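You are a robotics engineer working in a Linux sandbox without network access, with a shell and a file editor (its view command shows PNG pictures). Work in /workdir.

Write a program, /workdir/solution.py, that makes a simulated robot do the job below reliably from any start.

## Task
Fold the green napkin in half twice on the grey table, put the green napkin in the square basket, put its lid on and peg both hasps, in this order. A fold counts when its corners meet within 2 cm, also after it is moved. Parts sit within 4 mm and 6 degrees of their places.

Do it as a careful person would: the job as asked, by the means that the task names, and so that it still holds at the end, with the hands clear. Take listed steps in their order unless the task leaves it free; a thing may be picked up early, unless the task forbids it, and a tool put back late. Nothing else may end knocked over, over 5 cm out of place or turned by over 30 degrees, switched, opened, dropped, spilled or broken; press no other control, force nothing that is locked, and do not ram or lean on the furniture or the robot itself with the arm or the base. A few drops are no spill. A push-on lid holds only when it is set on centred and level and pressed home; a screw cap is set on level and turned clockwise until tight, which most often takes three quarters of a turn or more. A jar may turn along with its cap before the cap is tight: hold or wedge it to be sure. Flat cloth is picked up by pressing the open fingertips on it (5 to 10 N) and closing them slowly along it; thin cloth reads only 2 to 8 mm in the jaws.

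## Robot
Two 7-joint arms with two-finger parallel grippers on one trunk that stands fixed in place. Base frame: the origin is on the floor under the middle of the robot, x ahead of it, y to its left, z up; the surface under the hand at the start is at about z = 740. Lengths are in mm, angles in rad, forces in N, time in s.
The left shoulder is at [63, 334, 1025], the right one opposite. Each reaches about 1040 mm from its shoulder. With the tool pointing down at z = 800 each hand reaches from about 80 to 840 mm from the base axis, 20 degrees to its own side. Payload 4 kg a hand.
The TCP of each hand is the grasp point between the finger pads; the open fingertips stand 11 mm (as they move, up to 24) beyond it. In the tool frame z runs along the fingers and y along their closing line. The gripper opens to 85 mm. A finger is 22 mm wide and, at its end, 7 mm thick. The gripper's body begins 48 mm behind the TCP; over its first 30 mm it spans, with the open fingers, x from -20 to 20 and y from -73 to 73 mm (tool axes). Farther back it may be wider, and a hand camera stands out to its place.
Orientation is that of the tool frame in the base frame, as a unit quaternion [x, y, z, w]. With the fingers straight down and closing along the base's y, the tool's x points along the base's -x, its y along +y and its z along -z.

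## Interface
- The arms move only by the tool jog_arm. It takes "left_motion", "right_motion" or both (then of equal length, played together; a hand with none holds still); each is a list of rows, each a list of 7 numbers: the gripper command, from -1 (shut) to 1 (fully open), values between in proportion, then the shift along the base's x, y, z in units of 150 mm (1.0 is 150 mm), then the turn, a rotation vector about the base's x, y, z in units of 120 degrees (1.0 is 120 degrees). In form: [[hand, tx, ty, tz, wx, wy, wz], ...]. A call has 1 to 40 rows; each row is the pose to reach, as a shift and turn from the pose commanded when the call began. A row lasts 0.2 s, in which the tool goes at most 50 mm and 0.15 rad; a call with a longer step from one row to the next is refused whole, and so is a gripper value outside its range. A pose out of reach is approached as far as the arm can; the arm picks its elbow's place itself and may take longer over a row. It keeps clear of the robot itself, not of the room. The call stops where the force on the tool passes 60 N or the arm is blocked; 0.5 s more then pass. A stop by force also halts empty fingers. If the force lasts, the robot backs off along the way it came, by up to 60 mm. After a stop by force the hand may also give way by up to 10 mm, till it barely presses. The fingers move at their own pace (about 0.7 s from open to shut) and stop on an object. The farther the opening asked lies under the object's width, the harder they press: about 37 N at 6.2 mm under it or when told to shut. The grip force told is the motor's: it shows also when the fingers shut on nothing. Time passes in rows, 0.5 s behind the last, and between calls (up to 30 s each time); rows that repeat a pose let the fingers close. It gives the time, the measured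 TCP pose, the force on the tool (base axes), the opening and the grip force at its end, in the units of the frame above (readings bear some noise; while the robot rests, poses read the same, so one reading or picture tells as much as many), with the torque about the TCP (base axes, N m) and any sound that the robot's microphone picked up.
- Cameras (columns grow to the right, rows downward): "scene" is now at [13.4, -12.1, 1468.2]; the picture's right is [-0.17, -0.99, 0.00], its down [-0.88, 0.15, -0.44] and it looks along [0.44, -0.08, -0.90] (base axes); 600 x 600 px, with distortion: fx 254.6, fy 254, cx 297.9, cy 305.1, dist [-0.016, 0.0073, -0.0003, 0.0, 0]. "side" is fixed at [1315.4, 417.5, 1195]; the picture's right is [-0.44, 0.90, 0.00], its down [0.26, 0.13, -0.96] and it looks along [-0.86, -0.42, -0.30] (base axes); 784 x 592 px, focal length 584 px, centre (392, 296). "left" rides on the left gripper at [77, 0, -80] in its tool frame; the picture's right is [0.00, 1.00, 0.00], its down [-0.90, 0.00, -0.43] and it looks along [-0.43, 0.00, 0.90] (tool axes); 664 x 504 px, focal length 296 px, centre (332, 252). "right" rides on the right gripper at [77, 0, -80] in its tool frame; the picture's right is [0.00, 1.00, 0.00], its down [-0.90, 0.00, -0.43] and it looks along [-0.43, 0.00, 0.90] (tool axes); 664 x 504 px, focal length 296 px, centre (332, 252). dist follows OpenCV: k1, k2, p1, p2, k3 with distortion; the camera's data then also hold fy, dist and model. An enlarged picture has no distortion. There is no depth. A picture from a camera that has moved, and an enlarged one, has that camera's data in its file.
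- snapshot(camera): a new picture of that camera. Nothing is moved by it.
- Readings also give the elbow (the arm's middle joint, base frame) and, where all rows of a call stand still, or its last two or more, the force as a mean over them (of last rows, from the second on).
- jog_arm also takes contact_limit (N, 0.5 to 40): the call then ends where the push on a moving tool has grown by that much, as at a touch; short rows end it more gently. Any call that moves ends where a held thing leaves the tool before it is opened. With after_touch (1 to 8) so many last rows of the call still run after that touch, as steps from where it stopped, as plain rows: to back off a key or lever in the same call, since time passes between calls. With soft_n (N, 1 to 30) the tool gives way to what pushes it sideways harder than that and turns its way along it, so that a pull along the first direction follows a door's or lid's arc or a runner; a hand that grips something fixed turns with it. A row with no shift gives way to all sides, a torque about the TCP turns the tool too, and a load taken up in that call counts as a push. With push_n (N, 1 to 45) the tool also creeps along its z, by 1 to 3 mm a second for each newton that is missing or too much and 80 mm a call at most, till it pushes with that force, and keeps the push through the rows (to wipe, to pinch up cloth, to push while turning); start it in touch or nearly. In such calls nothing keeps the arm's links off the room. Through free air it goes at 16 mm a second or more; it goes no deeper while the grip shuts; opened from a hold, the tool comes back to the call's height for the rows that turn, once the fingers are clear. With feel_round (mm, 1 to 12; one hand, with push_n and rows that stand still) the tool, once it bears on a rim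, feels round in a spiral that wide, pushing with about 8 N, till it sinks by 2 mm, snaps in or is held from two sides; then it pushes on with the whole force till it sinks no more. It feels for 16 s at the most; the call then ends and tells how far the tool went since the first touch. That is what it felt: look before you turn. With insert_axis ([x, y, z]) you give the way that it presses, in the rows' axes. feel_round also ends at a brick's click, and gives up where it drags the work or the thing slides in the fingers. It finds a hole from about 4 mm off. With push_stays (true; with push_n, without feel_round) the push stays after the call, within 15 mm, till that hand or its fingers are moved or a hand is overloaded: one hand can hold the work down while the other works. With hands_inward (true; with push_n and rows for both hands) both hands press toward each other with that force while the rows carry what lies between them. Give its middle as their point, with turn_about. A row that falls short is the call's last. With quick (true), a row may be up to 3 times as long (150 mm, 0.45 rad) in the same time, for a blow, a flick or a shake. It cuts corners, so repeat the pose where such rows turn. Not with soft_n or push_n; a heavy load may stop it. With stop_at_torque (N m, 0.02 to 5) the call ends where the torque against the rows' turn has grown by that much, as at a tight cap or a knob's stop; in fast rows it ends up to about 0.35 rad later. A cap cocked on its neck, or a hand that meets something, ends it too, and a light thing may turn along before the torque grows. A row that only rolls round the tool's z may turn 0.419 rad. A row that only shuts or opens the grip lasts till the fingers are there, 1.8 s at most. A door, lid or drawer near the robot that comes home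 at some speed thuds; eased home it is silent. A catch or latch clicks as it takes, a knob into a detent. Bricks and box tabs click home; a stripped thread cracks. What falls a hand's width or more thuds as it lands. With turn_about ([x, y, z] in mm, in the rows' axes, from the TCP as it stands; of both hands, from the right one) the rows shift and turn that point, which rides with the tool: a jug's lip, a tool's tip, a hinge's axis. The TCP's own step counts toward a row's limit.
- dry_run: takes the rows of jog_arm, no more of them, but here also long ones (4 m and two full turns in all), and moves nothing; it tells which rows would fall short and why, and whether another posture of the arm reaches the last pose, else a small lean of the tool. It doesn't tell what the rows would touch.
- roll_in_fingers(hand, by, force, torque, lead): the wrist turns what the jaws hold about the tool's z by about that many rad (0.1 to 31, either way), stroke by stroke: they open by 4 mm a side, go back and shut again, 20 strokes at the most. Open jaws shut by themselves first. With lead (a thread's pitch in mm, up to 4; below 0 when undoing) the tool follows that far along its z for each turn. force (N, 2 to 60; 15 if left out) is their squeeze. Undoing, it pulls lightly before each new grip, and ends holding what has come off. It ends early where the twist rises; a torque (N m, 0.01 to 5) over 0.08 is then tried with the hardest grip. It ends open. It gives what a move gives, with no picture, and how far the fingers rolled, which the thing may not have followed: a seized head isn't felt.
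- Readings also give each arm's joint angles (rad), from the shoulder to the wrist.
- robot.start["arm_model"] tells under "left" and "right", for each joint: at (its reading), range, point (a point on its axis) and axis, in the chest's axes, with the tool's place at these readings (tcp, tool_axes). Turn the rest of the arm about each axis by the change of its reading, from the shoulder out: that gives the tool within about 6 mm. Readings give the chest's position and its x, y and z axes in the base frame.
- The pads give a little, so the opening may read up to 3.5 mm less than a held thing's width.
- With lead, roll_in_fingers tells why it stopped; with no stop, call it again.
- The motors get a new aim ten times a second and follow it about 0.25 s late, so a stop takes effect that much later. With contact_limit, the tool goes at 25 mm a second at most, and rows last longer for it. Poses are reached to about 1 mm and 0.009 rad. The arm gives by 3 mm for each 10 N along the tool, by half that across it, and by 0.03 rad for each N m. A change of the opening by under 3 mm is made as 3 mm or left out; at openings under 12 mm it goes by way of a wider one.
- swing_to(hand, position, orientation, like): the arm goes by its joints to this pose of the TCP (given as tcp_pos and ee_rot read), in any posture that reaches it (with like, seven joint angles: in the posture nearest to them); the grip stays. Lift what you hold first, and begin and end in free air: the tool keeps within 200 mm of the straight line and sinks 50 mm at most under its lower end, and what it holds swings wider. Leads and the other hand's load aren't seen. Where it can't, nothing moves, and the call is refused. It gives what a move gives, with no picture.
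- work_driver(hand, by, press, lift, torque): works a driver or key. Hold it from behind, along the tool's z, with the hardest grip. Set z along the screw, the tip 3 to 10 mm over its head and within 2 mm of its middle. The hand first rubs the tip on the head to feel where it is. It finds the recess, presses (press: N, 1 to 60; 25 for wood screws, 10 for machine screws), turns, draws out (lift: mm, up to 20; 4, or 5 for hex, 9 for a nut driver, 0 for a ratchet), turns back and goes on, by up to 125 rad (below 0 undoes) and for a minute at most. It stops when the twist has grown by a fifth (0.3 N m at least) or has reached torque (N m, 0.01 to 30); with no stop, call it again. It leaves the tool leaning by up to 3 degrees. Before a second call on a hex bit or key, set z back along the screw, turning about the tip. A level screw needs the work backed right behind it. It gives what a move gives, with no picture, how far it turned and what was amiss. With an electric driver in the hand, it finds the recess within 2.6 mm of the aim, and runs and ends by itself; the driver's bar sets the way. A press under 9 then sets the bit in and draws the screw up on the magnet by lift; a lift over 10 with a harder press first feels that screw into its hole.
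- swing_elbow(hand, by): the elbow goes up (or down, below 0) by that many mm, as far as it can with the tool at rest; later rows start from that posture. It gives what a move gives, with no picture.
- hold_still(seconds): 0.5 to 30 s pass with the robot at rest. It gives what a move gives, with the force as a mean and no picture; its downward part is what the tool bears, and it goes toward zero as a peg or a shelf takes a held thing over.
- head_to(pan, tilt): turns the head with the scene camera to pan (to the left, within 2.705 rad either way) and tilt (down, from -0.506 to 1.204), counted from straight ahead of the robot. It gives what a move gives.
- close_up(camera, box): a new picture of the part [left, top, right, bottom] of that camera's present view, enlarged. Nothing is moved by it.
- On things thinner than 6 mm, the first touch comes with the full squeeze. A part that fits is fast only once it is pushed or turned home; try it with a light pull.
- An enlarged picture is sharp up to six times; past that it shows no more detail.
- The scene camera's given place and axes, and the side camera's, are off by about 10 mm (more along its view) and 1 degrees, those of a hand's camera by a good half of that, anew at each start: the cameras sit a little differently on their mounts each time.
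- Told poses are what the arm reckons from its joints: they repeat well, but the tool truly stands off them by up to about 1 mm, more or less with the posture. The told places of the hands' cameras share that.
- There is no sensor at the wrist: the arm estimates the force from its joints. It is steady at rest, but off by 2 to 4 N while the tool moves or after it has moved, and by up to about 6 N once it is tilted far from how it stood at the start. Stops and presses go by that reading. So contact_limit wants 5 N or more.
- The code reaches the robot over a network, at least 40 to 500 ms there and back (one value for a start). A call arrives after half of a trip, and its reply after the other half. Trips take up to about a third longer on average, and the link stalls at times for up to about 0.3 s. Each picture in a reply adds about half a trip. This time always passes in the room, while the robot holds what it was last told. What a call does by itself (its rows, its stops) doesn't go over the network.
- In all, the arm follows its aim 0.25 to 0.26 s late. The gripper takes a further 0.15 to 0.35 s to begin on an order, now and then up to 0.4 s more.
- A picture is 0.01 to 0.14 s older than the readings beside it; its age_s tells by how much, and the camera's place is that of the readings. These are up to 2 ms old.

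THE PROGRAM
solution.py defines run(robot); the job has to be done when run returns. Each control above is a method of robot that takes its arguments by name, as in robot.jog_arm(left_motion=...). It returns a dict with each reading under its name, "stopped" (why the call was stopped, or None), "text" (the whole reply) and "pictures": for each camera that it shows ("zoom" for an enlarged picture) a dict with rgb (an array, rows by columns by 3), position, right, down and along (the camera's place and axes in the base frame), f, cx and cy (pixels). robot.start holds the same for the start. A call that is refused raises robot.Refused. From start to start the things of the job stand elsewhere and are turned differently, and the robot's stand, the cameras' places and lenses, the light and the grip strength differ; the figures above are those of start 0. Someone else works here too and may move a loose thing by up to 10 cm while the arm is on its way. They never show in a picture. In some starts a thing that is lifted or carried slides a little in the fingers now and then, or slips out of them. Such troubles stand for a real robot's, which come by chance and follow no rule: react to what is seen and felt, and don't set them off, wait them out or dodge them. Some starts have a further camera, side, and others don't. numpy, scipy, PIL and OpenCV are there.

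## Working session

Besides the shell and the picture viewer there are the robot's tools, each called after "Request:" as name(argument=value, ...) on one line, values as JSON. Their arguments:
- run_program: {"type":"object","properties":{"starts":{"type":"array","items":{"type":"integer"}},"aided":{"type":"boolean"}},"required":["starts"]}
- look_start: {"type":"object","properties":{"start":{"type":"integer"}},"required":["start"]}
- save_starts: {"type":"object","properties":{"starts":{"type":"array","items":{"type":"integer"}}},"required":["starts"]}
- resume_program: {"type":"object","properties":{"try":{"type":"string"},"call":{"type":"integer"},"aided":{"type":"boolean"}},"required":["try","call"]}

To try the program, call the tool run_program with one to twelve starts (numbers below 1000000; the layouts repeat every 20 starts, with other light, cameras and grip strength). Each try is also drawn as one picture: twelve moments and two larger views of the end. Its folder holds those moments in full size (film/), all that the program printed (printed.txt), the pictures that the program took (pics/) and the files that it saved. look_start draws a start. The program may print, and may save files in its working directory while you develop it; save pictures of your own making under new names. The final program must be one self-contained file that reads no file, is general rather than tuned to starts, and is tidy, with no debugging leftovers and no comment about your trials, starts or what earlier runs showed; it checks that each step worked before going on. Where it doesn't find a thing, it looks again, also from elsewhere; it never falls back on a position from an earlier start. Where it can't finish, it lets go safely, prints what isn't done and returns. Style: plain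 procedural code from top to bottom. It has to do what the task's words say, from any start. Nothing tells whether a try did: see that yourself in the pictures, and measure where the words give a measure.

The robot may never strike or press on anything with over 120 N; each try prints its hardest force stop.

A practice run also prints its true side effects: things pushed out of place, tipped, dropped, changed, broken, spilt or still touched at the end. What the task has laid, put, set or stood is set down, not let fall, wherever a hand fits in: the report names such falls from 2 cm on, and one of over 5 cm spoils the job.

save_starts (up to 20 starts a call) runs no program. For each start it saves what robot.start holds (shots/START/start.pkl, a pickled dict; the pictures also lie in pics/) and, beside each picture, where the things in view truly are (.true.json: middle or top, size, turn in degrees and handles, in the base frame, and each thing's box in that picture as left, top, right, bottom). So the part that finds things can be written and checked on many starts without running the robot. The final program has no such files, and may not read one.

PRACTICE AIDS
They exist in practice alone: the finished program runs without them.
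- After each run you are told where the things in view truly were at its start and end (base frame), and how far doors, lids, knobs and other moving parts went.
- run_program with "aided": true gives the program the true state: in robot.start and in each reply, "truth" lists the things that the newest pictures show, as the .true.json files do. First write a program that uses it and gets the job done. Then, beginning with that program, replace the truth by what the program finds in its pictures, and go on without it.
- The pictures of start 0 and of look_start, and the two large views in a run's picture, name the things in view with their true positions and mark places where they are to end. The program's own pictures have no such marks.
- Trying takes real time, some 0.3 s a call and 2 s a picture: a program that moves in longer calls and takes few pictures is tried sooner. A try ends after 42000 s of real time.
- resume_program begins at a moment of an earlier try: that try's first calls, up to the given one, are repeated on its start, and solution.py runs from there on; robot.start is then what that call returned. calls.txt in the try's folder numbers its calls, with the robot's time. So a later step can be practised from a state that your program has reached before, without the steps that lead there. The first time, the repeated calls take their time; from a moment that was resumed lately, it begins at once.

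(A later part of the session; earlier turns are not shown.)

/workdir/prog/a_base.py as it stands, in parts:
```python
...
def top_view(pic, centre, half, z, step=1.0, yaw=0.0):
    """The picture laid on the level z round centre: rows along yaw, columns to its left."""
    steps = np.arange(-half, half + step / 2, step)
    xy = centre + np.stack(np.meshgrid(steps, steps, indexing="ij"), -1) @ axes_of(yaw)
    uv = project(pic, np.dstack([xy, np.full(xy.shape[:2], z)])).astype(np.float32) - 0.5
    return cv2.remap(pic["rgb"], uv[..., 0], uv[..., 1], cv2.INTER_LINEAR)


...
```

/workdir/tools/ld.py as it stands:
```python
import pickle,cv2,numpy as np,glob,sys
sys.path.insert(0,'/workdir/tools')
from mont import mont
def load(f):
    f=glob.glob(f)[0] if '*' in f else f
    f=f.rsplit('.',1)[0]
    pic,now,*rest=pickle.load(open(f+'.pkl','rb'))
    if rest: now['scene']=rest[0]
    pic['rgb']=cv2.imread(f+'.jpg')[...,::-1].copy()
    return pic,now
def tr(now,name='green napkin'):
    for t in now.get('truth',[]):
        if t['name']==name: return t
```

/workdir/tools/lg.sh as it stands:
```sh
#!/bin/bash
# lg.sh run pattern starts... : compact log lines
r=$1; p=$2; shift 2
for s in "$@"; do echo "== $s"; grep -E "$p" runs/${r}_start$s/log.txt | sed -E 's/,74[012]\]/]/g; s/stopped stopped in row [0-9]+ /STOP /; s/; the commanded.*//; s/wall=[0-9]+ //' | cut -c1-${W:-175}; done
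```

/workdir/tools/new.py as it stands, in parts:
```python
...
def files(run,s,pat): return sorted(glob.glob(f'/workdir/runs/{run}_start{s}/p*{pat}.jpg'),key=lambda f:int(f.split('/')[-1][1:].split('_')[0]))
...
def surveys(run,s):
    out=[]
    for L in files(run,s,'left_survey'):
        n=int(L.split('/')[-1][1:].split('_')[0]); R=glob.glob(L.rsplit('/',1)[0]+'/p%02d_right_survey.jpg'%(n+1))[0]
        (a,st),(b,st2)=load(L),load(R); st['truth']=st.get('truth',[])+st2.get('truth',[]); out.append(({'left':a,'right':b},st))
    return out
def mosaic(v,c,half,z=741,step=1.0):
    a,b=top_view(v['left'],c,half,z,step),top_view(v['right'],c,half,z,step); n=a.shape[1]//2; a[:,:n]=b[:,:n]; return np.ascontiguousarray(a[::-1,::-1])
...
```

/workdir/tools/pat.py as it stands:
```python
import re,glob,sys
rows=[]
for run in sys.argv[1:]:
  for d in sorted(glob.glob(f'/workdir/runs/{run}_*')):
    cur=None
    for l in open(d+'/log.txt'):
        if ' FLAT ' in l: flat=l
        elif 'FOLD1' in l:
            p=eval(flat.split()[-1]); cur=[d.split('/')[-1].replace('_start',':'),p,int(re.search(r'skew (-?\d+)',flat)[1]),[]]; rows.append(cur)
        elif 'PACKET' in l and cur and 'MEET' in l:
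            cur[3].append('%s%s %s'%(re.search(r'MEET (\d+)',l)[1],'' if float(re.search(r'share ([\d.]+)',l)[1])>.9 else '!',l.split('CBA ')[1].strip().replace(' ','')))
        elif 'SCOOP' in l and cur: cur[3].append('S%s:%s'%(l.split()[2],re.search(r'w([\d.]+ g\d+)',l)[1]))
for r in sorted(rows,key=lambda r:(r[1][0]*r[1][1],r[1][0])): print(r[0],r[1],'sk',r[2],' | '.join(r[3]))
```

Request:
run_program(starts=[141,142,145,146,150,156,157,161,170,177,135,139], aided=true)

```text
start 141: the program ran to its end; ended at 343 s after 179 calls; force stops 0; side effects: none; picture: runs/081_start141/film.png
truly, at the start (base frame, mm): green napkin middle [577.0, 64.0, 759.0], its own corners [[541.0, 78.0, 741.0], [473.0, -6.0, 773.0], [640.0, -43.0, 741.0], [623.0, 178.0, 741.0]], 30% lying open; grey table top [635.0, -90.0, 740.0], turned -90.0 degrees; square basket top [571.0, -274.0, 745.0], turned -82.0 degrees; plaited basket middle [571.0, -274.0, 770.0], turned -82.0 degrees; plaited lid middle [495.0, 358.0, 759.0], turned 107.0 degrees; basket peg middle [336.0, -244.0, 760.0], turned -100.0 degrees; basket peg middle [335.0, -392.0, 760.0], turned -70.0 degrees; folded blue t-shirt middle [481.0, -555.0, 771.0], turned -89.0 degrees; folded blue t-shirt middle [480.0, -563.0, 750.0], turned -91.0 degrees
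truly, at the end (base frame, mm): green napkin middle [576.0, -272.0, 748.0], its own corners [[646.0, -174.0, 747.0], [647.0, -177.0, 746.0], [648.0, -178.0, 749.0], [641.0, -174.0, 749.0]], 26% lying open; grey table top [635.0, -90.0, 740.0], turned -90.0 degrees; square basket top [571.0, -276.0, 745.0], turned -82.0 degrees; plaited basket middle [571.0, -276.0, 770.0], turned -82.0 degrees; plaited lid middle [571.0, -275.0, 811.0], turned 98.0 degrees; basket peg middle [437.0, -295.0, 801.0], turned -110.0 degrees; basket peg middle [704.0, -256.0, 801.0], turned -49.0 degrees; folded blue t-shirt middle [481.0, -555.0, 771.0], turned -89.0 degrees; folded blue t-shirt middle [480.0, -563.0, 750.0], turned -91.0 degrees

start 142: the program ran to its end; ended at 428 s after 218 calls; force stops 0; side effects: none; picture: runs/081_start142/film.png
truly, at the start (base frame, mm): green napkin middle [503.0, -96.0, 760.0], its own corners [[466.0, -87.0, 741.0], [404.0, -176.0, 768.0], [572.0, -212.0, 741.0], [565.0, -17.0, 741.0]], 30% lying open; grey table top [585.0, -190.0, 740.0], turned -90.0 degrees; square basket top [474.0, -359.0, 745.0], turned 178.0 degrees; plaited basket middle [474.0, -359.0, 770.0], turned 178.0 degrees; plaited lid middle [437.0, 256.0, 759.0], turned -118.0 degrees; basket peg middle [293.0, -307.0, 760.0], turned -96.0 degrees; basket peg middle [299.0, -487.0, 760.0], turned -54.0 degrees; folded blue t-shirt middle [431.0, -655.0, 771.0], turned -89.0 degrees; folded blue t-shirt middle [430.0, -663.0, 750.0], turned -91.0 degrees
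truly, at the end (base frame, mm): green napkin middle [480.0, -359.0, 747.0], its own corners [[570.0, -281.0, 749.0], [566.0, -275.0, 747.0], [567.0, -276.0, 746.0], [569.0, -279.0, 746.0]], 26% lying open; grey table top [585.0, -190.0, 740.0], turned -90.0 degrees; square basket top [476.0, -361.0, 745.0], turned 177.0 degrees; plaited basket middle [476.0, -361.0, 770.0], turned 177.0 degrees; plaited lid middle [477.0, -361.0, 811.0], turned -3.0 degrees; basket peg middle [483.0, -227.0, 801.0], turned -84.0 degrees; basket peg middle [470.0, -496.0, 801.0], turned -61.0 degrees; folded blue t-shirt middle [431.0, -655.0, 771.0], turned -89.0 degrees; folded blue t-shirt middle [430.0, -663.0, 750.0], turned -91.0 degrees

start 145: the program ran to its end; ended at 688 s after 316 calls; force stops 0; side effects: none; picture: runs/081_start145/film.png
truly, at the start (base frame, mm): green napkin middle [636.0, -99.0, 762.0], its own corners [[593.0, -81.0, 741.0], [535.0, -171.0, 769.0], [680.0, -165.0, 741.0], [667.0, -22.0, 741.0]], 27% lying open; grey table top [685.0, -190.0, 740.0], turned -90.0 degrees; square basket top [611.0, -371.0, 745.0], turned -95.0 degrees; plaited basket middle [611.0, -371.0, 770.0], turned -95.0 degrees; plaited lid middle [538.0, 281.0, 759.0], turned -93.0 degrees; basket peg middle [406.0, -317.0, 760.0], turned -92.0 degrees; basket peg middle [367.0, -448.0, 760.0], turned -85.0 degrees; folded blue t-shirt middle [531.0, -655.0, 771.0], turned -89.0 degrees; folded blue t-shirt middle [530.0, -663.0, 750.0], turned -91.0 degrees
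truly, at the end (base frame, mm): green napkin middle [618.0, -384.0, 748.0], its own corners [[706.0, -305.0, 750.0], [710.0, -307.0, 746.0], [707.0, -305.0, 754.0], [685.0, -320.0, 752.0]], 26% lying open; grey table top [685.0, -190.0, 740.0], turned -90.0 degrees; square basket top [606.0, -383.0, 745.0], turned -95.0 degrees; plaited basket middle [606.0, -383.0, 770.0], turned -95.0 degrees; plaited lid middle [606.0, -383.0, 811.0], turned -95.0 degrees; basket peg middle [471.0, -370.0, 801.0], turned -101.0 degrees; basket peg middle [741.0, -395.0, 801.0], turned -76.0 degrees; folded blue t-shirt middle [531.0, -655.0, 771.0], turned -89.0 degrees; folded blue t-shirt middle [530.0, -663.0, 750.0], turned -91.0 degrees

start 146: the program ran to its end; ended at 375 s after 194 calls; force stops 0; side effects: none; picture: runs/081_start146/film.png
truly, at the start (base frame, mm): green napkin middle [450.0, -59.0, 759.0], its own corners [[432.0, -29.0, 741.0], [350.0, -119.0, 741.0], [485.0, -195.0, 741.0], [565.0, 41.0, 741.0]], 35% lying open; grey table top [585.0, -140.0, 740.0], turned -90.0 degrees; square basket top [506.0, -315.0, 745.0], turned -84.0 degrees; plaited basket middle [506.0, -315.0, 770.0], turned -84.0 degrees; plaited lid middle [436.0, 302.0, 759.0], turned 58.0 degrees; basket peg middle [306.0, -303.0, 760.0], turned -115.0 degrees; basket peg middle [287.0, -444.0, 760.0], turned -89.0 degrees; folded blue t-shirt middle [431.0, -605.0, 771.0], turned -89.0 degrees; folded blue t-shirt middle [430.0, -613.0, 750.0], turned -91.0 degrees
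truly, at the end (base frame, mm): green napkin middle [510.0, -313.0, 748.0], its own corners [[581.0, -218.0, 748.0], [586.0, -219.0, 746.0], [579.0, -221.0, 754.0], [577.0, -218.0, 755.0]], 26% lying open; grey table top [585.0, -140.0, 740.0], turned -90.0 degrees; square basket top [505.0, -317.0, 745.0], turned -84.0 degrees; plaited basket middle [505.0, -317.0, 770.0], turned -84.0 degrees; plaited lid middle [506.0, -317.0, 811.0], turned 97.0 degrees; basket peg middle [372.0, -332.0, 801.0], turned -122.0 degrees; basket peg middle [640.0, -302.0, 801.0], turned -60.0 degrees; folded blue t-shirt middle [431.0, -605.0, 771.0], turned -89.0 degrees; folded blue t-shirt middle [430.0, -613.0, 750.0], turned -91.0 degrees

start 150: the program ran to its end; ended at 495 s after 214 calls; force stops 0; side effects: none; picture: runs/081_start150/film.png
truly, at the start (base frame, mm): green napkin middle [570.0, 10.0, 757.0], its own corners [[535.0, 23.0, 741.0], [485.0, -81.0, 741.0], [668.0, -80.0, 741.0], [624.0, 110.0, 741.0]], 32% lying open; grey table top [635.0, -140.0, 740.0], turned -90.0 degrees; square basket top [564.0, -326.0, 745.0], turned -78.0 degrees; plaited basket middle [564.0, -326.0, 770.0], turned -78.0 degrees; plaited lid middle [449.0, 349.0, 759.0], turned 176.0 degrees; basket peg middle [340.0, -286.0, 760.0], turned -101.0 degrees; basket peg middle [325.0, -434.0, 760.0], turned -101.0 degrees; folded blue t-shirt middle [481.0, -605.0, 771.0], turned -89.0 degrees; folded blue t-shirt middle [480.0, -613.0, 750.0], turned -91.0 degrees
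truly, at the end (base frame, mm): green napkin middle [567.0, -325.0, 748.0], its own corners [[626.0, -224.0, 751.0], [618.0, -222.0, 748.0], [630.0, -222.0, 748.0], [632.0, -224.0, 746.0]], 26% lying open; grey table top [635.0, -140.0, 740.0], turned -90.0 degrees; square basket top [565.0, -328.0, 745.0], turned -77.0 degrees; plaited basket middle [565.0, -328.0, 770.0], turned -77.0 degrees; plaited lid middle [565.0, -329.0, 811.0], turned 103.0 degrees; basket peg middle [434.0, -357.0, 801.0], turned -81.0 degrees; basket peg middle [697.0, -299.0, 801.0], turned -82.0 degrees; folded blue t-shirt middle [481.0, -605.0, 771.0], turned -89.0 degrees; folded blue t-shirt middle [480.0, -613.0, 750.0], turned -91.0 degrees

start 156: the program ran to its end; ended at 415 s after 196 calls; force stops 0; side effects: none; picture: runs/081_start156/film.png
truly, at the start (base frame, mm): green napkin middle [529.0, 102.0, 762.0], its own corners [[494.0, 115.0, 741.0], [430.0, 27.0, 762.0], [590.0, -33.0, 741.0], [565.0, 187.0, 741.0]], 31% lying open; grey table top [585.0, 10.0, 740.0], turned -90.0 degrees; square basket top [528.0, -202.0, 745.0], turned -92.0 degrees; plaited basket middle [528.0, -202.0, 770.0], turned -92.0 degrees; plaited lid middle [434.0, 456.0, 759.0], turned 57.0 degrees; basket peg middle [319.0, -142.0, 760.0], turned -114.0 degrees; basket peg middle [279.0, -260.0, 760.0], turned -89.0 degrees; folded blue t-shirt middle [431.0, -455.0, 771.0], turned -89.0 degrees; folded blue t-shirt middle [430.0, -463.0, 750.0], turned -91.0 degrees
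truly, at the end (base frame, mm): green napkin middle [534.0, -205.0, 748.0], its own corners [[620.0, -121.0, 748.0], [622.0, -124.0, 746.0], [614.0, -123.0, 757.0], [611.0, -120.0, 754.0]], 26% lying open; grey table top [585.0, 10.0, 740.0], turned -90.0 degrees; square basket top [528.0, -206.0, 745.0], turned -92.0 degrees; plaited basket middle [528.0, -206.0, 770.0], turned -92.0 degrees; plaited lid middle [528.0, -205.0, 811.0], turned 88.0 degrees; basket peg middle [392.0, -201.0, 801.0], turned -108.0 degrees; basket peg middle [663.0, -211.0, 801.0], turned -96.0 degrees; folded blue t-shirt middle [431.0, -455.0, 771.0], turned -89.0 degrees; folded blue t-shirt middle [430.0, -463.0, 750.0], turned -91.0 degrees

start 157: the program ran to its end; ended at 467 s after 198 calls; force stops 0; side effects: none; picture: runs/081_start157/film.png
truly, at the start (base frame, mm): green napkin middle [473.0, 129.0, 761.0], its own corners [[438.0, 147.0, 741.0], [388.0, 34.0, 776.0], [543.0, -24.0, 741.0], [532.0, 216.0, 741.0]], 29% lying open; grey table top [535.0, -40.0, 740.0], turned -90.0 degrees; square basket top [477.0, -249.0, 745.0], turned -97.0 degrees; plaited basket middle [477.0, -249.0, 770.0], turned -97.0 degrees; plaited lid middle [398.0, 428.0, 759.0], turned 154.0 degrees; basket peg middle [222.0, -201.0, 760.0], turned -100.0 degrees; basket peg middle [221.0, -326.0, 760.0], turned -103.0 degrees; folded blue t-shirt middle [381.0, -505.0, 771.0], turned -89.0 degrees; folded blue t-shirt middle [380.0, -513.0, 750.0], turned -91.0 degrees
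truly, at the end (base frame, mm): green napkin middle [480.0, -249.0, 748.0], its own corners [[568.0, -170.0, 747.0], [574.0, -173.0, 746.0], [570.0, -174.0, 753.0], [567.0, -169.0, 753.0]], 26% lying open; grey table top [535.0, -40.0, 740.0], turned -90.0 degrees; square basket top [475.0, -253.0, 745.0], turned -95.0 degrees; plaited basket middle [475.0, -253.0, 770.0], turned -95.0 degrees; plaited lid middle [475.0, -253.0, 811.0], turned 85.0 degrees; basket peg middle [341.0, -241.0, 801.0], turned -129.0 degrees; basket peg middle [609.0, -265.0, 801.0], turned -61.0 degrees; folded blue t-shirt middle [381.0, -505.0, 771.0], turned -89.0 degrees; folded blue t-shirt middle [380.0, -513.0, 750.0], turned -91.0 degrees

start 161: the program ran to its end; ended at 383 s after 180 calls; force stops 0; side effects: none; picture: runs/081_start161/film.png
truly, at the start (base frame, mm): green napkin middle [577.0, 64.0, 759.0], its own corners [[541.0, 78.0, 741.0], [473.0, -6.0, 773.0], [640.0, -43.0, 741.0], [623.0, 178.0, 741.0]], 30% lying open; grey table top [635.0, -90.0, 740.0], turned -90.0 degrees; square basket top [571.0, -274.0, 745.0], turned -82.0 degrees; plaited basket middle [571.0, -274.0, 770.0], turned -82.0 degrees; plaited lid middle [495.0, 358.0, 759.0], turned 107.0 degrees; basket peg middle [336.0, -244.0, 760.0], turned -100.0 degrees; basket peg middle [335.0, -392.0, 760.0], turned -70.0 degrees; folded blue t-shirt middle [481.0, -555.0, 771.0], turned -89.0 degrees; folded blue t-shirt middle [480.0, -563.0, 750.0], turned -91.0 degrees
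truly, at the end (base frame, mm): green napkin middle [577.0, -273.0, 747.0], its own corners [[648.0, -175.0, 748.0], [651.0, -179.0, 746.0], [647.0, -177.0, 753.0], [639.0, -175.0, 751.0]], 26% lying open; grey table top [635.0, -90.0, 740.0], turned -90.0 degrees; square basket top [572.0, -276.0, 745.0], turned -82.0 degrees; plaited basket middle [572.0, -276.0, 770.0], turned -82.0 degrees; plaited lid middle [572.0, -275.0, 811.0], turned 98.0 degrees; basket peg middle [438.0, -294.0, 801.0], turned -112.0 degrees; basket peg middle [706.0, -257.0, 801.0], turned -51.0 degrees; folded blue t-shirt middle [481.0, -555.0, 771.0], turned -89.0 degrees; folded blue t-shirt middle [480.0, -563.0, 750.0], turned -91.0 degrees

start 170: the program ran to its end; ended at 481 s after 217 calls; force stops 0; side effects: none; picture: runs/081_start170/film.png
truly, at the start (base frame, mm): green napkin middle [570.0, 10.0, 757.0], its own corners [[535.0, 23.0, 741.0], [485.0, -81.0, 741.0], [668.0, -79.0, 741.0], [624.0, 110.0, 741.0]], 32% lying open; grey table top [635.0, -140.0, 740.0], turned -90.0 degrees; square basket top [564.0, -325.0, 745.0], turned -78.0 degrees; plaited basket middle [564.0, -325.0, 770.0], turned -78.0 degrees; plaited lid middle [449.0, 349.0, 759.0], turned 176.0 degrees; basket peg middle [341.0, -286.0, 760.0], turned -101.0 degrees; basket peg middle [325.0, -434.0, 760.0], turned -101.0 degrees; folded blue t-shirt middle [481.0, -605.0, 771.0], turned -89.0 degrees; folded blue t-shirt middle [480.0, -613.0, 750.0], turned -91.0 degrees
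truly, at the end (base frame, mm): green napkin middle [570.0, -322.0, 748.0], its own corners [[627.0, -222.0, 755.0], [622.0, -218.0, 752.0], [629.0, -220.0, 752.0], [633.0, -222.0, 752.0]], 26% lying open; grey table top [635.0, -140.0, 740.0], turned -90.0 degrees; square basket top [563.0, -326.0, 745.0], turned -78.0 degrees; plaited basket middle [563.0, -326.0, 770.0], turned -78.0 degrees; plaited lid middle [564.0, -326.0, 811.0], turned 102.0 degrees; basket peg middle [431.0, -353.0, 801.0], turned -108.0 degrees; basket peg middle [695.0, -299.0, 801.0], turned -83.0 degrees; folded blue t-shirt middle [481.0, -605.0, 771.0], turned -89.0 degrees; folded blue t-shirt middle [480.0, -613.0, 750.0], turned -91.0 degrees

start 177: the program ran to its end; ended at 795 s after 337 calls; force stops 0; side effects: none; picture: runs/081_start177/film.png
truly, at the start (base frame, mm): green napkin middle [473.0, 129.0, 761.0], its own corners [[438.0, 147.0, 741.0], [388.0, 34.0, 776.0], [543.0, -24.0, 741.0], [532.0, 216.0, 741.0]], 29% lying open; grey table top [535.0, -40.0, 740.0], turned -90.0 degrees; square basket top [477.0, -249.0, 745.0], turned -97.0 degrees; plaited basket middle [477.0, -249.0, 770.0], turned -97.0 degrees; plaited lid middle [398.0, 428.0, 759.0], turned 154.0 degrees; basket peg middle [222.0, -201.0, 760.0], turned -100.0 degrees; basket peg middle [221.0, -326.0, 760.0], turned -103.0 degrees; folded blue t-shirt middle [381.0, -505.0, 771.0], turned -89.0 degrees; folded blue t-shirt middle [380.0, -513.0, 750.0], turned -91.0 degrees
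truly, at the end (base frame, mm): green napkin middle [485.0, -251.0, 748.0], its own corners [[572.0, -182.0, 755.0], [570.0, -174.0, 755.0], [580.0, -177.0, 748.0], [581.0, -178.0, 747.0]], 26% lying open; grey table top [535.0, -40.0, 740.0], turned -90.0 degrees; square basket top [478.0, -252.0, 745.0], turned -97.0 degrees; plaited basket middle [478.0, -252.0, 770.0], turned -97.0 degrees; plaited lid middle [478.0, -250.0, 811.0], turned 83.0 degrees; basket peg middle [344.0, -234.0, 801.0], turned -109.0 degrees; basket peg middle [613.0, -268.0, 801.0], turned -68.0 degrees; folded blue t-shirt middle [381.0, -505.0, 771.0], turned -89.0 degrees; folded blue t-shirt middle [380.0, -513.0, 750.0], turned -91.0 degrees

start 135: the program ran to its end; ended at 679 s after 289 calls; force stops 0; side effects: none; picture: runs/081_start135/film.png
truly, at the start (base frame, mm): green napkin middle [423.0, -6.0, 760.0], its own corners [[390.0, 26.0, 741.0], [313.0, -36.0, 741.0], [475.0, -99.0, 741.0], [523.0, 46.0, 741.0]], 31% lying open; grey table top [585.0, -90.0, 740.0], turned -90.0 degrees; square basket top [472.0, -258.0, 745.0], turned -10.0 degrees; plaited basket middle [472.0, -258.0, 770.0], turned -10.0 degrees; plaited lid middle [429.0, 356.0, 759.0], turned -162.0 degrees; basket peg middle [274.0, -223.0, 760.0], turned -123.0 degrees; basket peg middle [296.0, -369.0, 760.0], turned -88.0 degrees; folded blue t-shirt middle [431.0, -555.0, 771.0], turned -89.0 degrees; folded blue t-shirt middle [430.0, -563.0, 750.0], turned -91.0 degrees
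truly, at the end (base frame, mm): green napkin middle [476.0, -263.0, 748.0], its own corners [[571.0, -197.0, 753.0], [567.0, -187.0, 747.0], [573.0, -191.0, 748.0], [574.0, -193.0, 747.0]], 25% lying open; grey table top [585.0, -90.0, 740.0], turned -90.0 degrees; square basket top [471.0, -266.0, 745.0], turned -9.0 degrees; plaited basket middle [471.0, -266.0, 770.0], turned -9.0 degrees; plaited lid middle [471.0, -266.0, 811.0], turned -9.0 degrees; basket peg middle [449.0, -399.0, 801.0], turned -155.0 degrees; basket peg middle [493.0, -133.0, 801.0], turned -53.0 degrees; folded blue t-shirt middle [431.0, -555.0, 771.0], turned -89.0 degrees; folded blue t-shirt middle [430.0, -563.0, 750.0], turned -91.0 degrees

start 139: the program ran to its end; ended at 528 s after 230 calls; force stops 0; side effects: none; picture: runs/081_start139/film.png
truly, at the start (base frame, mm): green napkin middle [567.0, -49.0, 757.0], its own corners [[529.0, -41.0, 741.0], [466.0, -95.0, 741.0], [631.0, -156.0, 741.0], [656.0, 64.0, 741.0]], 35% lying open; grey table top [635.0, -240.0, 740.0], turned -90.0 degrees; square basket top [564.0, -446.0, 745.0], turned -98.0 degrees; plaited basket middle [564.0, -446.0, 770.0], turned -98.0 degrees; plaited lid middle [487.0, 236.0, 759.0], turned -71.0 degrees; basket peg middle [319.0, -372.0, 760.0], turned -88.0 degrees; basket peg middle [364.0, -504.0, 760.0], turned -86.0 degrees; folded blue t-shirt middle [481.0, -705.0, 771.0], turned -89.0 degrees; folded blue t-shirt middle [480.0, -713.0, 750.0], turned -91.0 degrees
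truly, at the end (base frame, mm): green napkin middle [567.0, -446.0, 748.0], its own corners [[660.0, -375.0, 750.0], [656.0, -372.0, 750.0], [656.0, -373.0, 749.0], [660.0, -374.0, 749.0]], 26% lying open; grey table top [635.0, -240.0, 740.0], turned -90.0 degrees; square basket top [561.0, -449.0, 745.0], turned -98.0 degrees; plaited basket middle [561.0, -449.0, 770.0], turned -98.0 degrees; plaited lid middle [561.0, -449.0, 811.0], turned -98.0 degrees; basket peg middle [694.0, -469.0, 801.0], turned 57.0 degrees; basket peg middle [428.0, -429.0, 801.0], turned -95.0 degrees; folded blue t-shirt middle [481.0, -705.0, 771.0], turned -89.0 degrees; folded blue t-shirt middle [480.0, -713.0, 750.0], turned -91.0 degrees
```

```bash
cd /workdir; python tools/pat.py 081 | cut -c1-200; for d in runs/081_*; do echo "== ${d#runs/}: $(grep -c HOLD $d/log.txt) spreads; felt $(grep -c felt $d/log.txt); pegtakes $(grep -c PLAN $d/log.txt); $(grep -E 'DONE' $d/log.txt | awk '{print $1}' | tr '\n' ' ') $(grep -cE 'SHORT|REFUSED' $d/log.txt) short; $(grep -c INTRUDER $d/log.txt) intr; slid $(grep -c SLID $d/log.txt)"; done
```

```text
081:141 [-15, -15] sk 3 16 [5,0,1][1,2,2][15,-6,3] | S30:4.5 g7 | 9 [-1,3,1][-6,4,3][1,0,3]
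081:145 [-15, -15] sk 11 34 [-1,6,3][-21,-11,5][8,6,4] | S30:4.9 g5 | 28 [-3,2,4][-23,-15,6][-3,2,8]
081:146 [-15, -15] sk 3 11 [0,1,2][-2,-1,6][8,-5,5] | S30:5.1 g5 | 13 [-5,2,2][-10,2,9][-8,-1,8]
081:156 [-15, -15] sk 8 16 [2,2,2][-6,3,4][6,-7,9] | S30:3.0 g21 | 14 [-2,3,2][-11,5,8][-7,1,10]
081:157 [-15, -15] sk 7 12 [-1,3,1][-3,5,3][9,3,3] | S30:6.0 g3 | 11 [-6,2,1][-7,3,7][-4,-1,7]
081:161 [-15, -15] sk 10 16 [0,4,1][-8,6,3][7,1,5] | S30:4.0 g13 | 14 [-2,5,2][-11,7,5][-4,3,7]
081:177 [-15, -15] sk -3 
081:177 [-15, -15] sk -6 
081:177 [-15, -15] sk -5 41 [37,-17,3][7,10,4][17,-12,3]
081:135 [15, 15] sk -12 15 [-2,-8,1][-1,-3,2][10,-10,4] | S30:0.0 g35 | 16 [-2,-8,1][-1,-3,2][8,-13,4] | S35:4.0 g5 | 30 [-10,4,-2][-29,9,-5][-26,-10,-2]
081:135 [15, 15] sk 8 14 [-1,6,0][-7,3,1][5,-1,6] | S30:4.3 g10 | 13 [-1,2,1][-8,6,1][-2,-4,6]
081:139 [15, 15] sk 2 14 [-3,1,1][1,-1,3][10,-3,2] | S30:5.1 g10 | 5 [-4,1,0][-4,2,1][0,-1,1]
081:142 [15, 15] sk 0 15 [1,1,1][0,-1,2][14,-5,2] | S30:5.2 g6 | 7 [-1,3,0][-2,4,1][2,-2,3]
081:150 [15, 15] sk -1 12 [1,2,1][-11,4,1][-1,4,5] | S30:5.1 g7 | 13 [-1,1,2][-12,5,1][-5,1,5]
081:170 [15, 15] sk 5 9 [-1,8,3][-5,6,3][3,4,6] | S30:3.7 g22 | 12 [-4,3,0][-10,6,-1][-7,2,3]
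081:177 [15, 15] sk -10 14 [2,0,0][-7,-2,5][-2,-12,7] | S30:4.0 g10 | 14 [0,1,1][-11,3,8][-9,-5,8]
== 081_start135: 6 spreads; felt 0; pegtakes 2; 552 612 675  0 short; 0 intr; slid 2
== 081_start139: 4 spreads; felt 1; pegtakes 4; 316 376 525  0 short; 0 intr; slid 1
== 081_start141: 3 spreads; felt 0; pegtakes 2; 239 290 339  0 short; 0 intr; slid 1
== 081_start142: 5 spreads; felt 1; pegtakes 2; 317 369 425  0 short; 0 intr; slid 1
== 081_start145: 8 spreads; felt 5; pegtakes 2; 412 619 686  0 short; 0 intr; slid 1
== 081_start146: 3 spreads; felt 1; pegtakes 2; 246 312 373  0 short; 0 intr; slid 1
== 081_start150: 3 spreads; felt 1; pegtakes 4; 282 342 491  0 short; 0 intr; slid 1
== 081_start156: 3 spreads; felt 0; pegtakes 2; 271 357 412  0 short; 0 intr; slid 1
== 081_start157: 3 spreads; felt 3; pegtakes 2; 292 374 463  0 short; 0 intr; slid 1
== 081_start161: 3 spreads; felt 0; pegtakes 2; 265 321 379  0 short; 0 intr; slid 1
== 081_start170: 5 spreads; felt 1; pegtakes 2; 349 403 478  0 short; 0 intr; slid 1
== 081_start177: 8 spreads; felt 2; pegtakes 4; 580 636 793  0 short; 0 intr; slid 1
```

```bash
cd /workdir; W=200 tools/lg.sh 081 "SHAPE|FLAT|FOLD1|PACKET|INSIDE|SCOOP|HAULED|PRESS|LOST" 145 | cut -c1-200
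```

```text
== 145
  65 SHAPE area 0.24 [-143,-185,-142,-118] stray 49 T [[593,-81],[535,-171,769],[680,-165],[667,-22]] top60
  95 SHAPE area 0.50 [-94,-80,-5,-174] stray 40 T [[529,104],[416,-22],[708,-194],[667,93]] top41
 131 SHAPE area 0.97 [0,-14,-8,7] stray 6 T [[710,128,749],[356,144],[349,-212],[672,-179]] top14
 131 FLAT missing [5,23,2,0,0,0,0,0] sides [351,342,347,350] skew 13 [[711,133],[695,-209],[348,-208],[361,142]] [-15,-15]
 163 SHAPE area 0.99 [0,-1,-3,1] stray 4 T [[681,-225,752],[712,126],[357,153],[369,-169]] top12
 163 FLAT missing [0,3,26,-1,0,-1,2,0] sides [351,351,353,351] skew 1 [[711,123],[685,-227],[333,-200],[361,150]] [-15,15]
 192 SHAPE area 1.00 [3,2,0,-4] stray 3 T [[716,-206,746],[717,146],[360,147],[363,-197]] top16
 192 FLAT missing [-1,1,7,0,0,0,-1,-1] sides [352,351,352,348] skew 2 [[714,145],[713,-205],[361,-203],[363,144]] [-15,15]
 231 SHAPE area 1.00 [-1,-5,0,6] stray 3 T [[714,141,745],[358,148],[348,-205],[684,-188]] top11
 231 FLAT missing [1,19,0,1,-1,-1,1,0] sides [352,347,350,352] skew 11 [[715,139],[700,-208],[349,-204],[363,148]] [-15,-15]
 264 SHAPE area 0.96 [-9,2,-24,0] stray 12 T [[684,-229,745],[713,125],[358,156],[367,-194]] top17
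 293 SHAPE area 1.00 [3,1,0,-3] stray 3 T [[715,-205,745],[718,148],[362,151],[362,-199]] top5
 293 FLAT missing [0,1,3,0,0,0,1,-1] sides [351,351,352,349] skew 1 [[715,147],[713,-204],[361,-201],[364,148]] [-15,15]
 327 SHAPE area 1.00 [-4,-1,-2,6] stray 3 T [[709,144,745],[356,148],[348,-206],[699,-207]] top9
 327 FLAT missing [2,2,-1,2,1,-1,1,0] sides [351,350,348,352] skew 10 [[710,143],[698,-206],[350,-204],[360,148]] [-15,-15]
 331 PRESS l [367.9,139.1,765.0] F[-2,2,11] w0.0 g21 q7 -1.9 | r [358.9,-196.1,765.3] F[-1,0,8] w0.0 g19 q7 -1.8
 334 SHAPE area 1.00 [-5,0,-2,5] stray 3 T [[709,144,745],[356,148],[348,-206],[699,-207]] top9
 334 FLAT missing [2,2,0,1,0,-1,1,-1] sides [351,350,348,352] skew 11 [[711,143],[698,-207],[350,-204],[360,148]] [-15,-15]
 356 FOLD1 top [697,151] off [-3,0] beyond [3,2] contrast 0.11 T [[696,154,747],[696,149],[700,-205],[696,-189]] top28
 376 PACKET share 0.98 contrast 0.11 top [700,155] lie -0.01 tip 0 beyond [5,2] MEET 34/34 D[694,151] CBA [-1,6,3] [-21,-11,5] [8,6,4]
 386 SCOOP 30 r [547.7,9.6,765.9] F[-2,0,8] w4.9 g5 q7 -1.6
 398 HAULED r [602.0,-449.3,791.3] F[-1,0,0] w4.3 g5 q7 -0.5
 402 INSIDE room -4 lie 0.62 [24,-13] MEET 30/29 D[670,-269,746] CBA [-5,1,8] [-24,-16,9] [-5,3,11]
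 412 INSIDE room 23 lie 0.02 [2,-2] MEET 28/27 D[708,-298,746] CBA [-3,2,4] [-23,-15,6] [-3,2,8]
 412 PACKET share 1.04 contrast 0.12 top [701,-298] lie -0.07 tip 4 beyond [7,6] MEET 28/27 D[708,-298,746] CBA [-3,2,4] [-23,-15,6] [-3,2,8]
```

```bash
cd /workdir; W=200 tools/lg.sh 081 "SHAPE|FLAT|FOLD1|PACKET|INSIDE|SCOOP|PRESS|LOST" 177 135 | cut -c1-190
```

```text
== 177
  75 SHAPE area 0.24 [-167,-125,-157,-159] stray 45 T [[438,147],[388,34,776],[543,-24],[532,216]] top64
 107 SHAPE area 0.67 [-120,-48,3,-66] stray 18 T [[455,253],[384,21],[703,-74],[718,233]] top35
 147 SHAPE area 0.96 [-4,-6,-15,-1] stray 6 T [[639,239,745],[288,263],[260,-80],[613,-99]] top15
 147 FLAT missing [0,8,5,1,1,-2,0,1] sides [348,344,343,347] skew -3 [[635,237],[611,-106],[269,-85],[288,261]] [-15,-15]
 178 FOLD1 top [648,267] off [15,-5] beyond [2,17] contrast 0.11 T [[654,266,744],[613,283],[631,-69],[631,-79]] top26
 186 SHAPE area 0.52 [-158,13,-188,0] stray 11 T [[654,266,744],[613,283],[631,-69],[632,-79]] top18
 220 SHAPE area 1.00 [0,3,2,-4] stray 4 T [[715,271,743],[358,270],[361,-83],[715,-81]] top7
 220 FLAT missing [0,1,2,-1,1,-2,-1,1] sides [351,351,352,348] skew -6 [[710,269],[714,-82],[362,-80],[359,268]] [-15,-15]
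 246 FOLD1 top [647,267] off [14,-5] beyond [2,15] contrast 0.11 T [[653,267,743],[614,281],[626,-72],[631,-85]] top26
 253 SHAPE area 0.51 [-164,15,-186,0] stray 8 T [[653,267,743],[614,281],[626,-72],[631,-85]] top18
 285 SHAPE area 1.00 [0,1,3,-4] stray 3 T [[715,272,743],[359,274],[361,-80],[716,-78]] top7
 285 FLAT missing [1,1,1,0,0,-2,-1,0] sides [351,349,352,348] skew -5 [[710,270],[714,-78],[362,-77],[359,271]] [-15,-15]
 311 FOLD1 top [647,267] off [14,-3] beyond [1,15] contrast 0.11 T [[652,266,744],[615,282],[629,-72],[632,-86]] top27
 333 PACKET share 1.03 contrast 0.12 top [620,278] lie 0.06 tip -2 beyond [25,15] MEET 41/41 D[613,284] CBA [37,-17,3] [7,10,4] [17,-12,3]
 371 SHAPE area 0.26 [-42,-206,-52,-248] stray 37 T [[569,90],[559,49],[775,114],[768,129,747]] top41
 413 SHAPE area 0.34 [-230,-20,-184,-66] stray 12 T [[407,43],[451,-13],[334,297],[328,289,749]] top35
 449 SHAPE area 0.60 [-25,-3,-88,-30] stray 124 T [[426,90,745],[721,-57],[736,288],[685,282]] top32
 486 SHAPE area 0.96 [-21,-2,3,-3] stray 7 T [[363,-49],[715,-76],[728,275],[395,299,755]] top17
 486 FLAT missing [7,1,5,5,1,0,-3,-1] sides [343,348,350,348] skew -10 [[729,269],[711,-78],[362,-50],[387,297]] [15,15]
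 516 FOLD1 top [629,274] off [-4,2] beyond [2,4] contrast 0.09 T [[627,-72],[633,-77],[634,278],[631,278]] top25
 538 PACKET share 0.98 contrast 0.12 top [626,272] lie 0.02 tip 3 beyond [3,6] MEET 14/13 D[631,279] CBA [2,0,0] [-7,-2,5] [-2,-12,7]
 552 SCOOP 30 r [482.3,124.7,766.1] F[-1,-1,8] w4.0 g10 q7 -1.6
 569 INSIDE room -7 lie 0.60 [22,-6] MEET 14/13 D[541,-145,758] CBA [0,0,5] [-11,7,4] [-8,1,3]
 580 INSIDE room 25 lie 0.01 [1,-1] MEET 14/12 D[578,-176,747] CBA [0,1,1] [-11,3,8] [-9,-5,8]
 580 PACKET share 1.03 contrast 0.14 top [571,-179] lie -0.11 tip 5 beyond [7,8] MEET 14/12 D[578,-176,747] CBA [0,1,1] [-11,3,8] [-9,-5,8]
== 135
  78 SHAPE area 0.31 [-121,-145,-126,-152] stray 58 T [[390,26],[313,-36],[475,-99],[523,46]] top70
 118 SHAPE area 0.30 [-154,-80,-242,-53] stray 30 T [[311,16],[416,-69],[489,149],[411,231,747]] top42
 154 SHAPE area 0.29 [-178,-73,-220,-69] stray 31 T [[302,19,751],[395,-67],[472,156],[396,235,746]] top44
 185 SHAPE area 0.73 [-136,1,1,2] stray 26 T [[383,3],[726,-70,743],[558,209],[487,337,757]] top23
 221 SHAPE area 0.95 [-14,-18,-6,2] stray 4 T [[278,-40],[628,-47,743],[627,296],[279,309]] top10
 221 FLAT missing [2,-1,4,3,0,2,2,0] sides [344,337,350,347] skew -12 [[623,295],[625,-42],[275,-38],[279,308]] [15,15]
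 247 FOLD1 top [637,279] off [-7,8] beyond [4,9] contrast 0.11 T [[644,-64],[643,-67,746],[638,280,751],[637,288,752]] top24
 270 PACKET share 0.99 contrast 0.12 top [644,281] lie -0.00 tip -3 beyond [4,9] MEET 15/14 D[638,291] CBA [-2,-8,1] [-1,-3,2] [10,-10,4]
 281 SCOOP 30 r [489.1,137.4,766.6] F[-2,-2,8] w0.0 g35 q7 -1.6
 296 PACKET share 0.98 contrast 0.12 top [640,274] lie -0.00 tip -3 beyond [4,11] MEET 16/15 D[636,287] CBA [-2,-8,1] [-1,-3,2] [8,-13,4]
 308 SCOOP 35 r [495.8,139.8,766.2] F[-1,-3,8] w4.0 g5 q7 -1.6
 326 INSIDE room -1 lie 0.71 [2,-4] MEET 29/25 D[515,-155,767] CBA [-7,6,-3] [-20,15,-15] [-16,-4,-15]
 337 INSIDE room 15 lie 0.01 [0,-2] MEET 30/30 D[586,-198,753] CBA [-10,4,-2] [-29,9,-5] [-26,-10,-2]
 337 PACKET share 1.04 contrast 0.05 top [576,-218] lie -0.15 tip 5 beyond [6,29] MEET 30/30 D[586,-198,753] CBA [-10,4,-2] [-29,9,-5] [-26,-10,-2]
 391 SHAPE area 0.36 [17,-192,89,-178] stray 73 T [[287,133,743],[576,67],[675,-34],[537,146]] top46
 428 SHAPE area 0.79 [-224,-4,14,67] stray 63 T [[286,-90,743],[613,24,748],[500,339,770],[382,234]] top30
 459 SHAPE area 0.98 [0,-3,-2,-8] stray 2 T [[366,-31,750],[714,-39,747],[723,314],[368,311]] top10
 459 FLAT missing [1,0,5,2,0,0,0,-1] sides [350,349,351,343] skew 8 [[721,311],[713,-38],[362,-32],[371,310]] [15,15]
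 487 FOLD1 top [640,283] off [-2,0] beyond [3,1] contrast 0.11 T [[642,-72],[644,-66,751],[642,287,747],[642,281,746]] top24
 509 PACKET share 1.01 contrast 0.12 top [643,282] lie 0.01 tip -4 beyond [3,4] MEET 14/13 D[641,283] CBA [-1,6,0] [-7,3,1] [5,-1,6]
 522 SCOOP 30 r [490.6,134.3,766.4] F[-3,-1,9] w4.3 g10 q7 -1.6
 540 INSIDE room -2 lie 0.67 [17,-2] MEET 14/12 D[524,-160,765] CBA [-2,1,4] [-9,8,6] [-3,-1,8]
 552 INSIDE room 25 lie 0.01 [1,0] MEET 13/12 D[574,-193,747] CBA [-1,2,1] [-8,6,1] [-2,-4,6]
 552 PACKET share 0.99 contrast 0.13 top [569,-195] lie -0.15 tip 2 beyond [4,8] MEET 13/12 D[574,-193,747] CBA [-1,2,1] [-8,6,1] [-2,-4,6]
```

```bash
cd /workdir; cat > /tmp/v1.py <<'EOF'
exec(open('/workdir/tools/new.py').read())
f=files('081',145,'fold_twice')[0]; pic,st=load(f)
print(f,pic['position'])
a=pic['rgb'].copy()
c=np.array([620.,-30]); b=np.ascontiguousarray(top_view(pic,c,251.5,744,1.0)[::-1,::-1])[:504,:504]
S=surveys('081',145); v,st=S[-2]
m=mosaic(v,np.array([690.,-195]),42,741,1/6)[:504,:504]
v,st=S[-1]
m2=mosaic(v,np.array([685.,135]),42,744,1/6)[:504,:504]
top=np.hstack([a,b]); bot=np.hstack([m,m2,np.zeros((504,160,3),np.uint8)])
cv2.imwrite('/workdir/v/a.jpg',np.vstack([top,bot])[...,::-1])
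EOF
python /tmp/v1.py
```

```text
/workdir/runs/081_start145/p38_left_fold_twice.jpg [ 723.51141195  342.78141897 1032.21001289]
```

View /workdir/v/a.jpg

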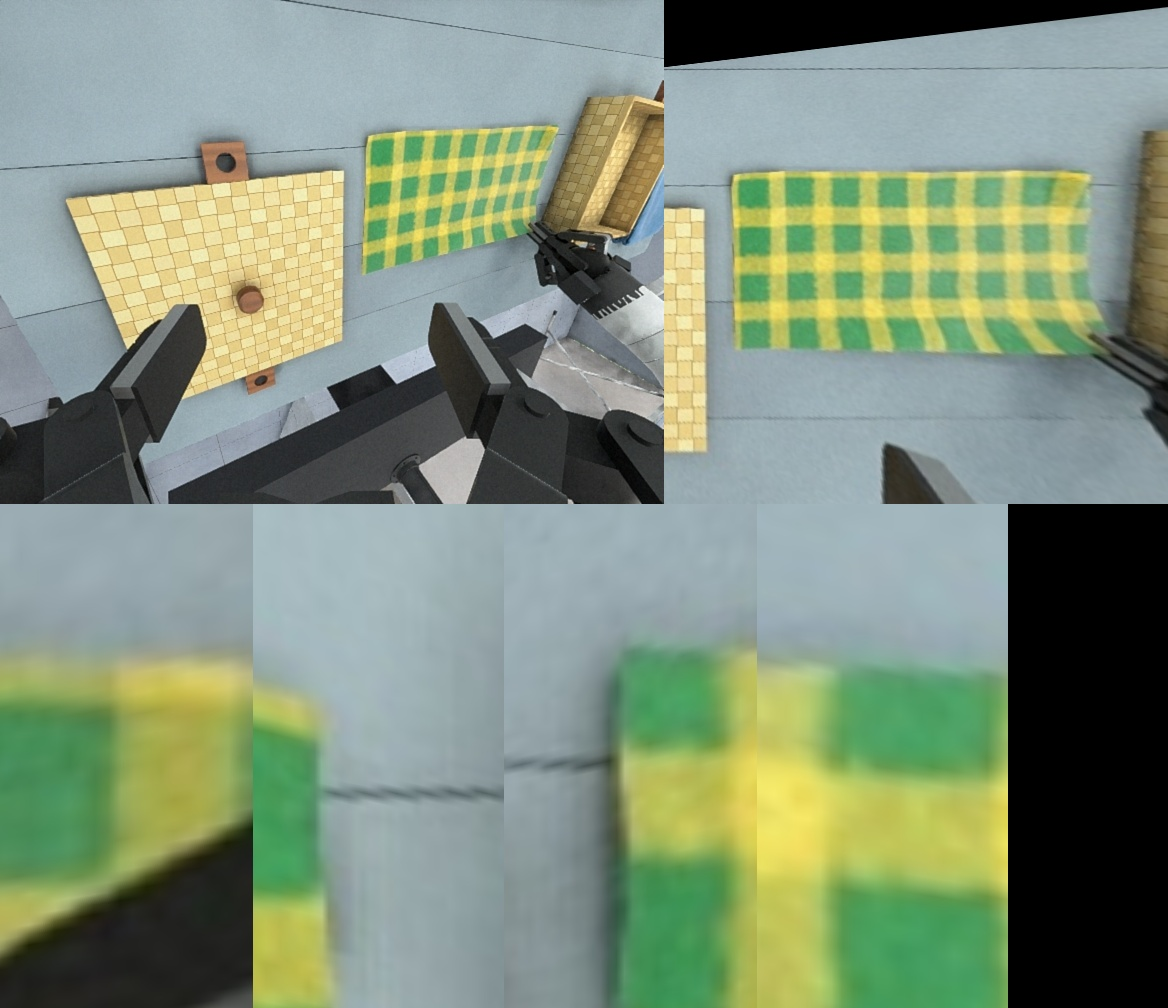

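```bash
cd /workdir; grep -ln "press\|iron" prog/x_*.py; grep -c PRESS runs/0[5-8]*/log.txt | grep -v ':0' | tr '\n' ' '; echo; cat prog/x_12.py prog/x_11.py | head -60
```

```text
prog/x_2.py
runs/053_start0/log.txt:3 runs/053_start10/log.txt:5 runs/053_start17/log.txt:5 runs/053_start24/log.txt:5 runs/053_start4/log.txt:5 runs/053_start49/log.txt:5 runs/053_start64/log.txt:3 runs/053_start69/log.txt:2 runs/053_start8/log.txt:4 runs/053_start9/log.txt:5 runs/065_start0/log.txt:1 runs/065_start10/log.txt:1 runs/065_start11/log.txt:1 runs/065_start12/log.txt:1 runs/065_start15/log.txt:1 runs/065_start17/log.txt:2 runs/065_start9/log.txt:2 runs/070_start1/log.txt:1 runs/070_start10/log.txt:1 runs/070_start11/log.txt:1 runs/070_start15/log.txt:1 runs/070_start9/log.txt:1 runs/071_start15/log.txt:1 runs/071_start17/log.txt:1 runs/071_start24/log.txt:1 runs/071_start4/log.txt:1 runs/071_start49/log.txt:1 runs/071_start64/log.txt:1 runs/072_start102/log.txt:1 runs/072_start103/log.txt:1 runs/072_start105/log.txt:1 runs/072_start106/log.txt:1 runs/072_start107/log.txt:1 runs/072_start111/log.txt:1 runs/072_start113/log.txt:1 runs/072_start114/log.txt:1 runs/072_start119/log.txt:1 runs/073_start100/log.txt:1 runs/073_start103/log.txt:1 runs/073_start106/log.txt:1 runs/073_start107/log.txt:1 runs/073_start109/log.txt:1 runs/073_start111/log.txt:1 runs/073_start113/log.txt:1 runs/073_start118/log.txt:1 runs/073_start132/log.txt:1 runs/073_start136/log.txt:1 runs/080_start107/log.txt:1 runs/080_start113/log.txt:1 runs/080_start123/log.txt:1 runs/080_start124/log.txt:1 runs/080_start129/log.txt:1 runs/080_start136/log.txt:1 runs/081_start139/log.txt:1 runs/081_start142/log.txt:1 runs/081_start145/log.txt:1 runs/081_start170/log.txt:1 

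def variant(k):
    return dict(limit=500)

def run(robot):
    note(robot.start); begin(robot)
    pegs = [np.array(t['centre'][:2], float) for t in now['truth'] if 'peg' in t['name']]
    log('start', J(pegs))
    stand_ready(robot, 'right')
    rng = np.random.default_rng(int(abs(where('left').sum() * 10)))
    for i in range(12):
        if not pegs: break
        spot = pegs[i % len(pegs)]
        look_down(robot, 'right', spot, 930, bearing('right', spot))
        T = [t for t in now['truth'] if 'peg' in t['name'] and length(np.array(t['centre'][:2]) - spot) < 15 and t['tilt'] < 20]
        if not T:
            log('GONE', truth('peg')); pegs.pop(i % len(pegs)); continue
        spot = pegs[i % len(pegs)] = np.array(T[0]['centre'][:2], float)
        head = at(spot + rng.normal(0, 0.7, 2), 772)
        rot = pose('right', head, tool(bearing('right', spot) + rng.uniform(-.2, .2)))[1]
        offset = np.array([0, 0, -15])
        move(robot, right=[pose("right", at(head, 850), rot) + (45,), (head + rot.apply(offset) + 32 * UP, rot)])
        move(robot, contact_limit=6, right=[(head + rot.apply(offset),)])
        see(robot, 'beforehole')
        slow = (i // 2) % 3 == 2
        if slow:
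            play(robot, {'right': [(where('right'), facing('right'), w) for w in (40, 36, 32, 28, 25, 22, 19, 16, 13)]})
        move(robot, right=[(None, None, 0)])
        rep('peg slow=%d' % slow, ['right'])
        see(robot, 'afterhole')
        move(robot, right=[(None, None, 45), (where("right") + 70 * UP,)])
def run(robot):
    hold = begin_haul(robot)
    tail = to_gate(robot, hold, 0); zoom(robot, 'side', 'gate', 150, (0, -80, 20))
    way = cross(robot, hold, tail, ((0, 190, 812, 0), (0, 140, 822, 0), (0, 80, 822, 0), (0, 20, 815, 0), (0, -35, 805, 0), (0, -70, 790, 0.15), (0, -86, 768, 0.3)), (2, 4))
    spin(robot, 'right', scene['basket'][0], -0.8)
    finish(robot); log('END2', meet(way + 0.5 * np.pi))
```

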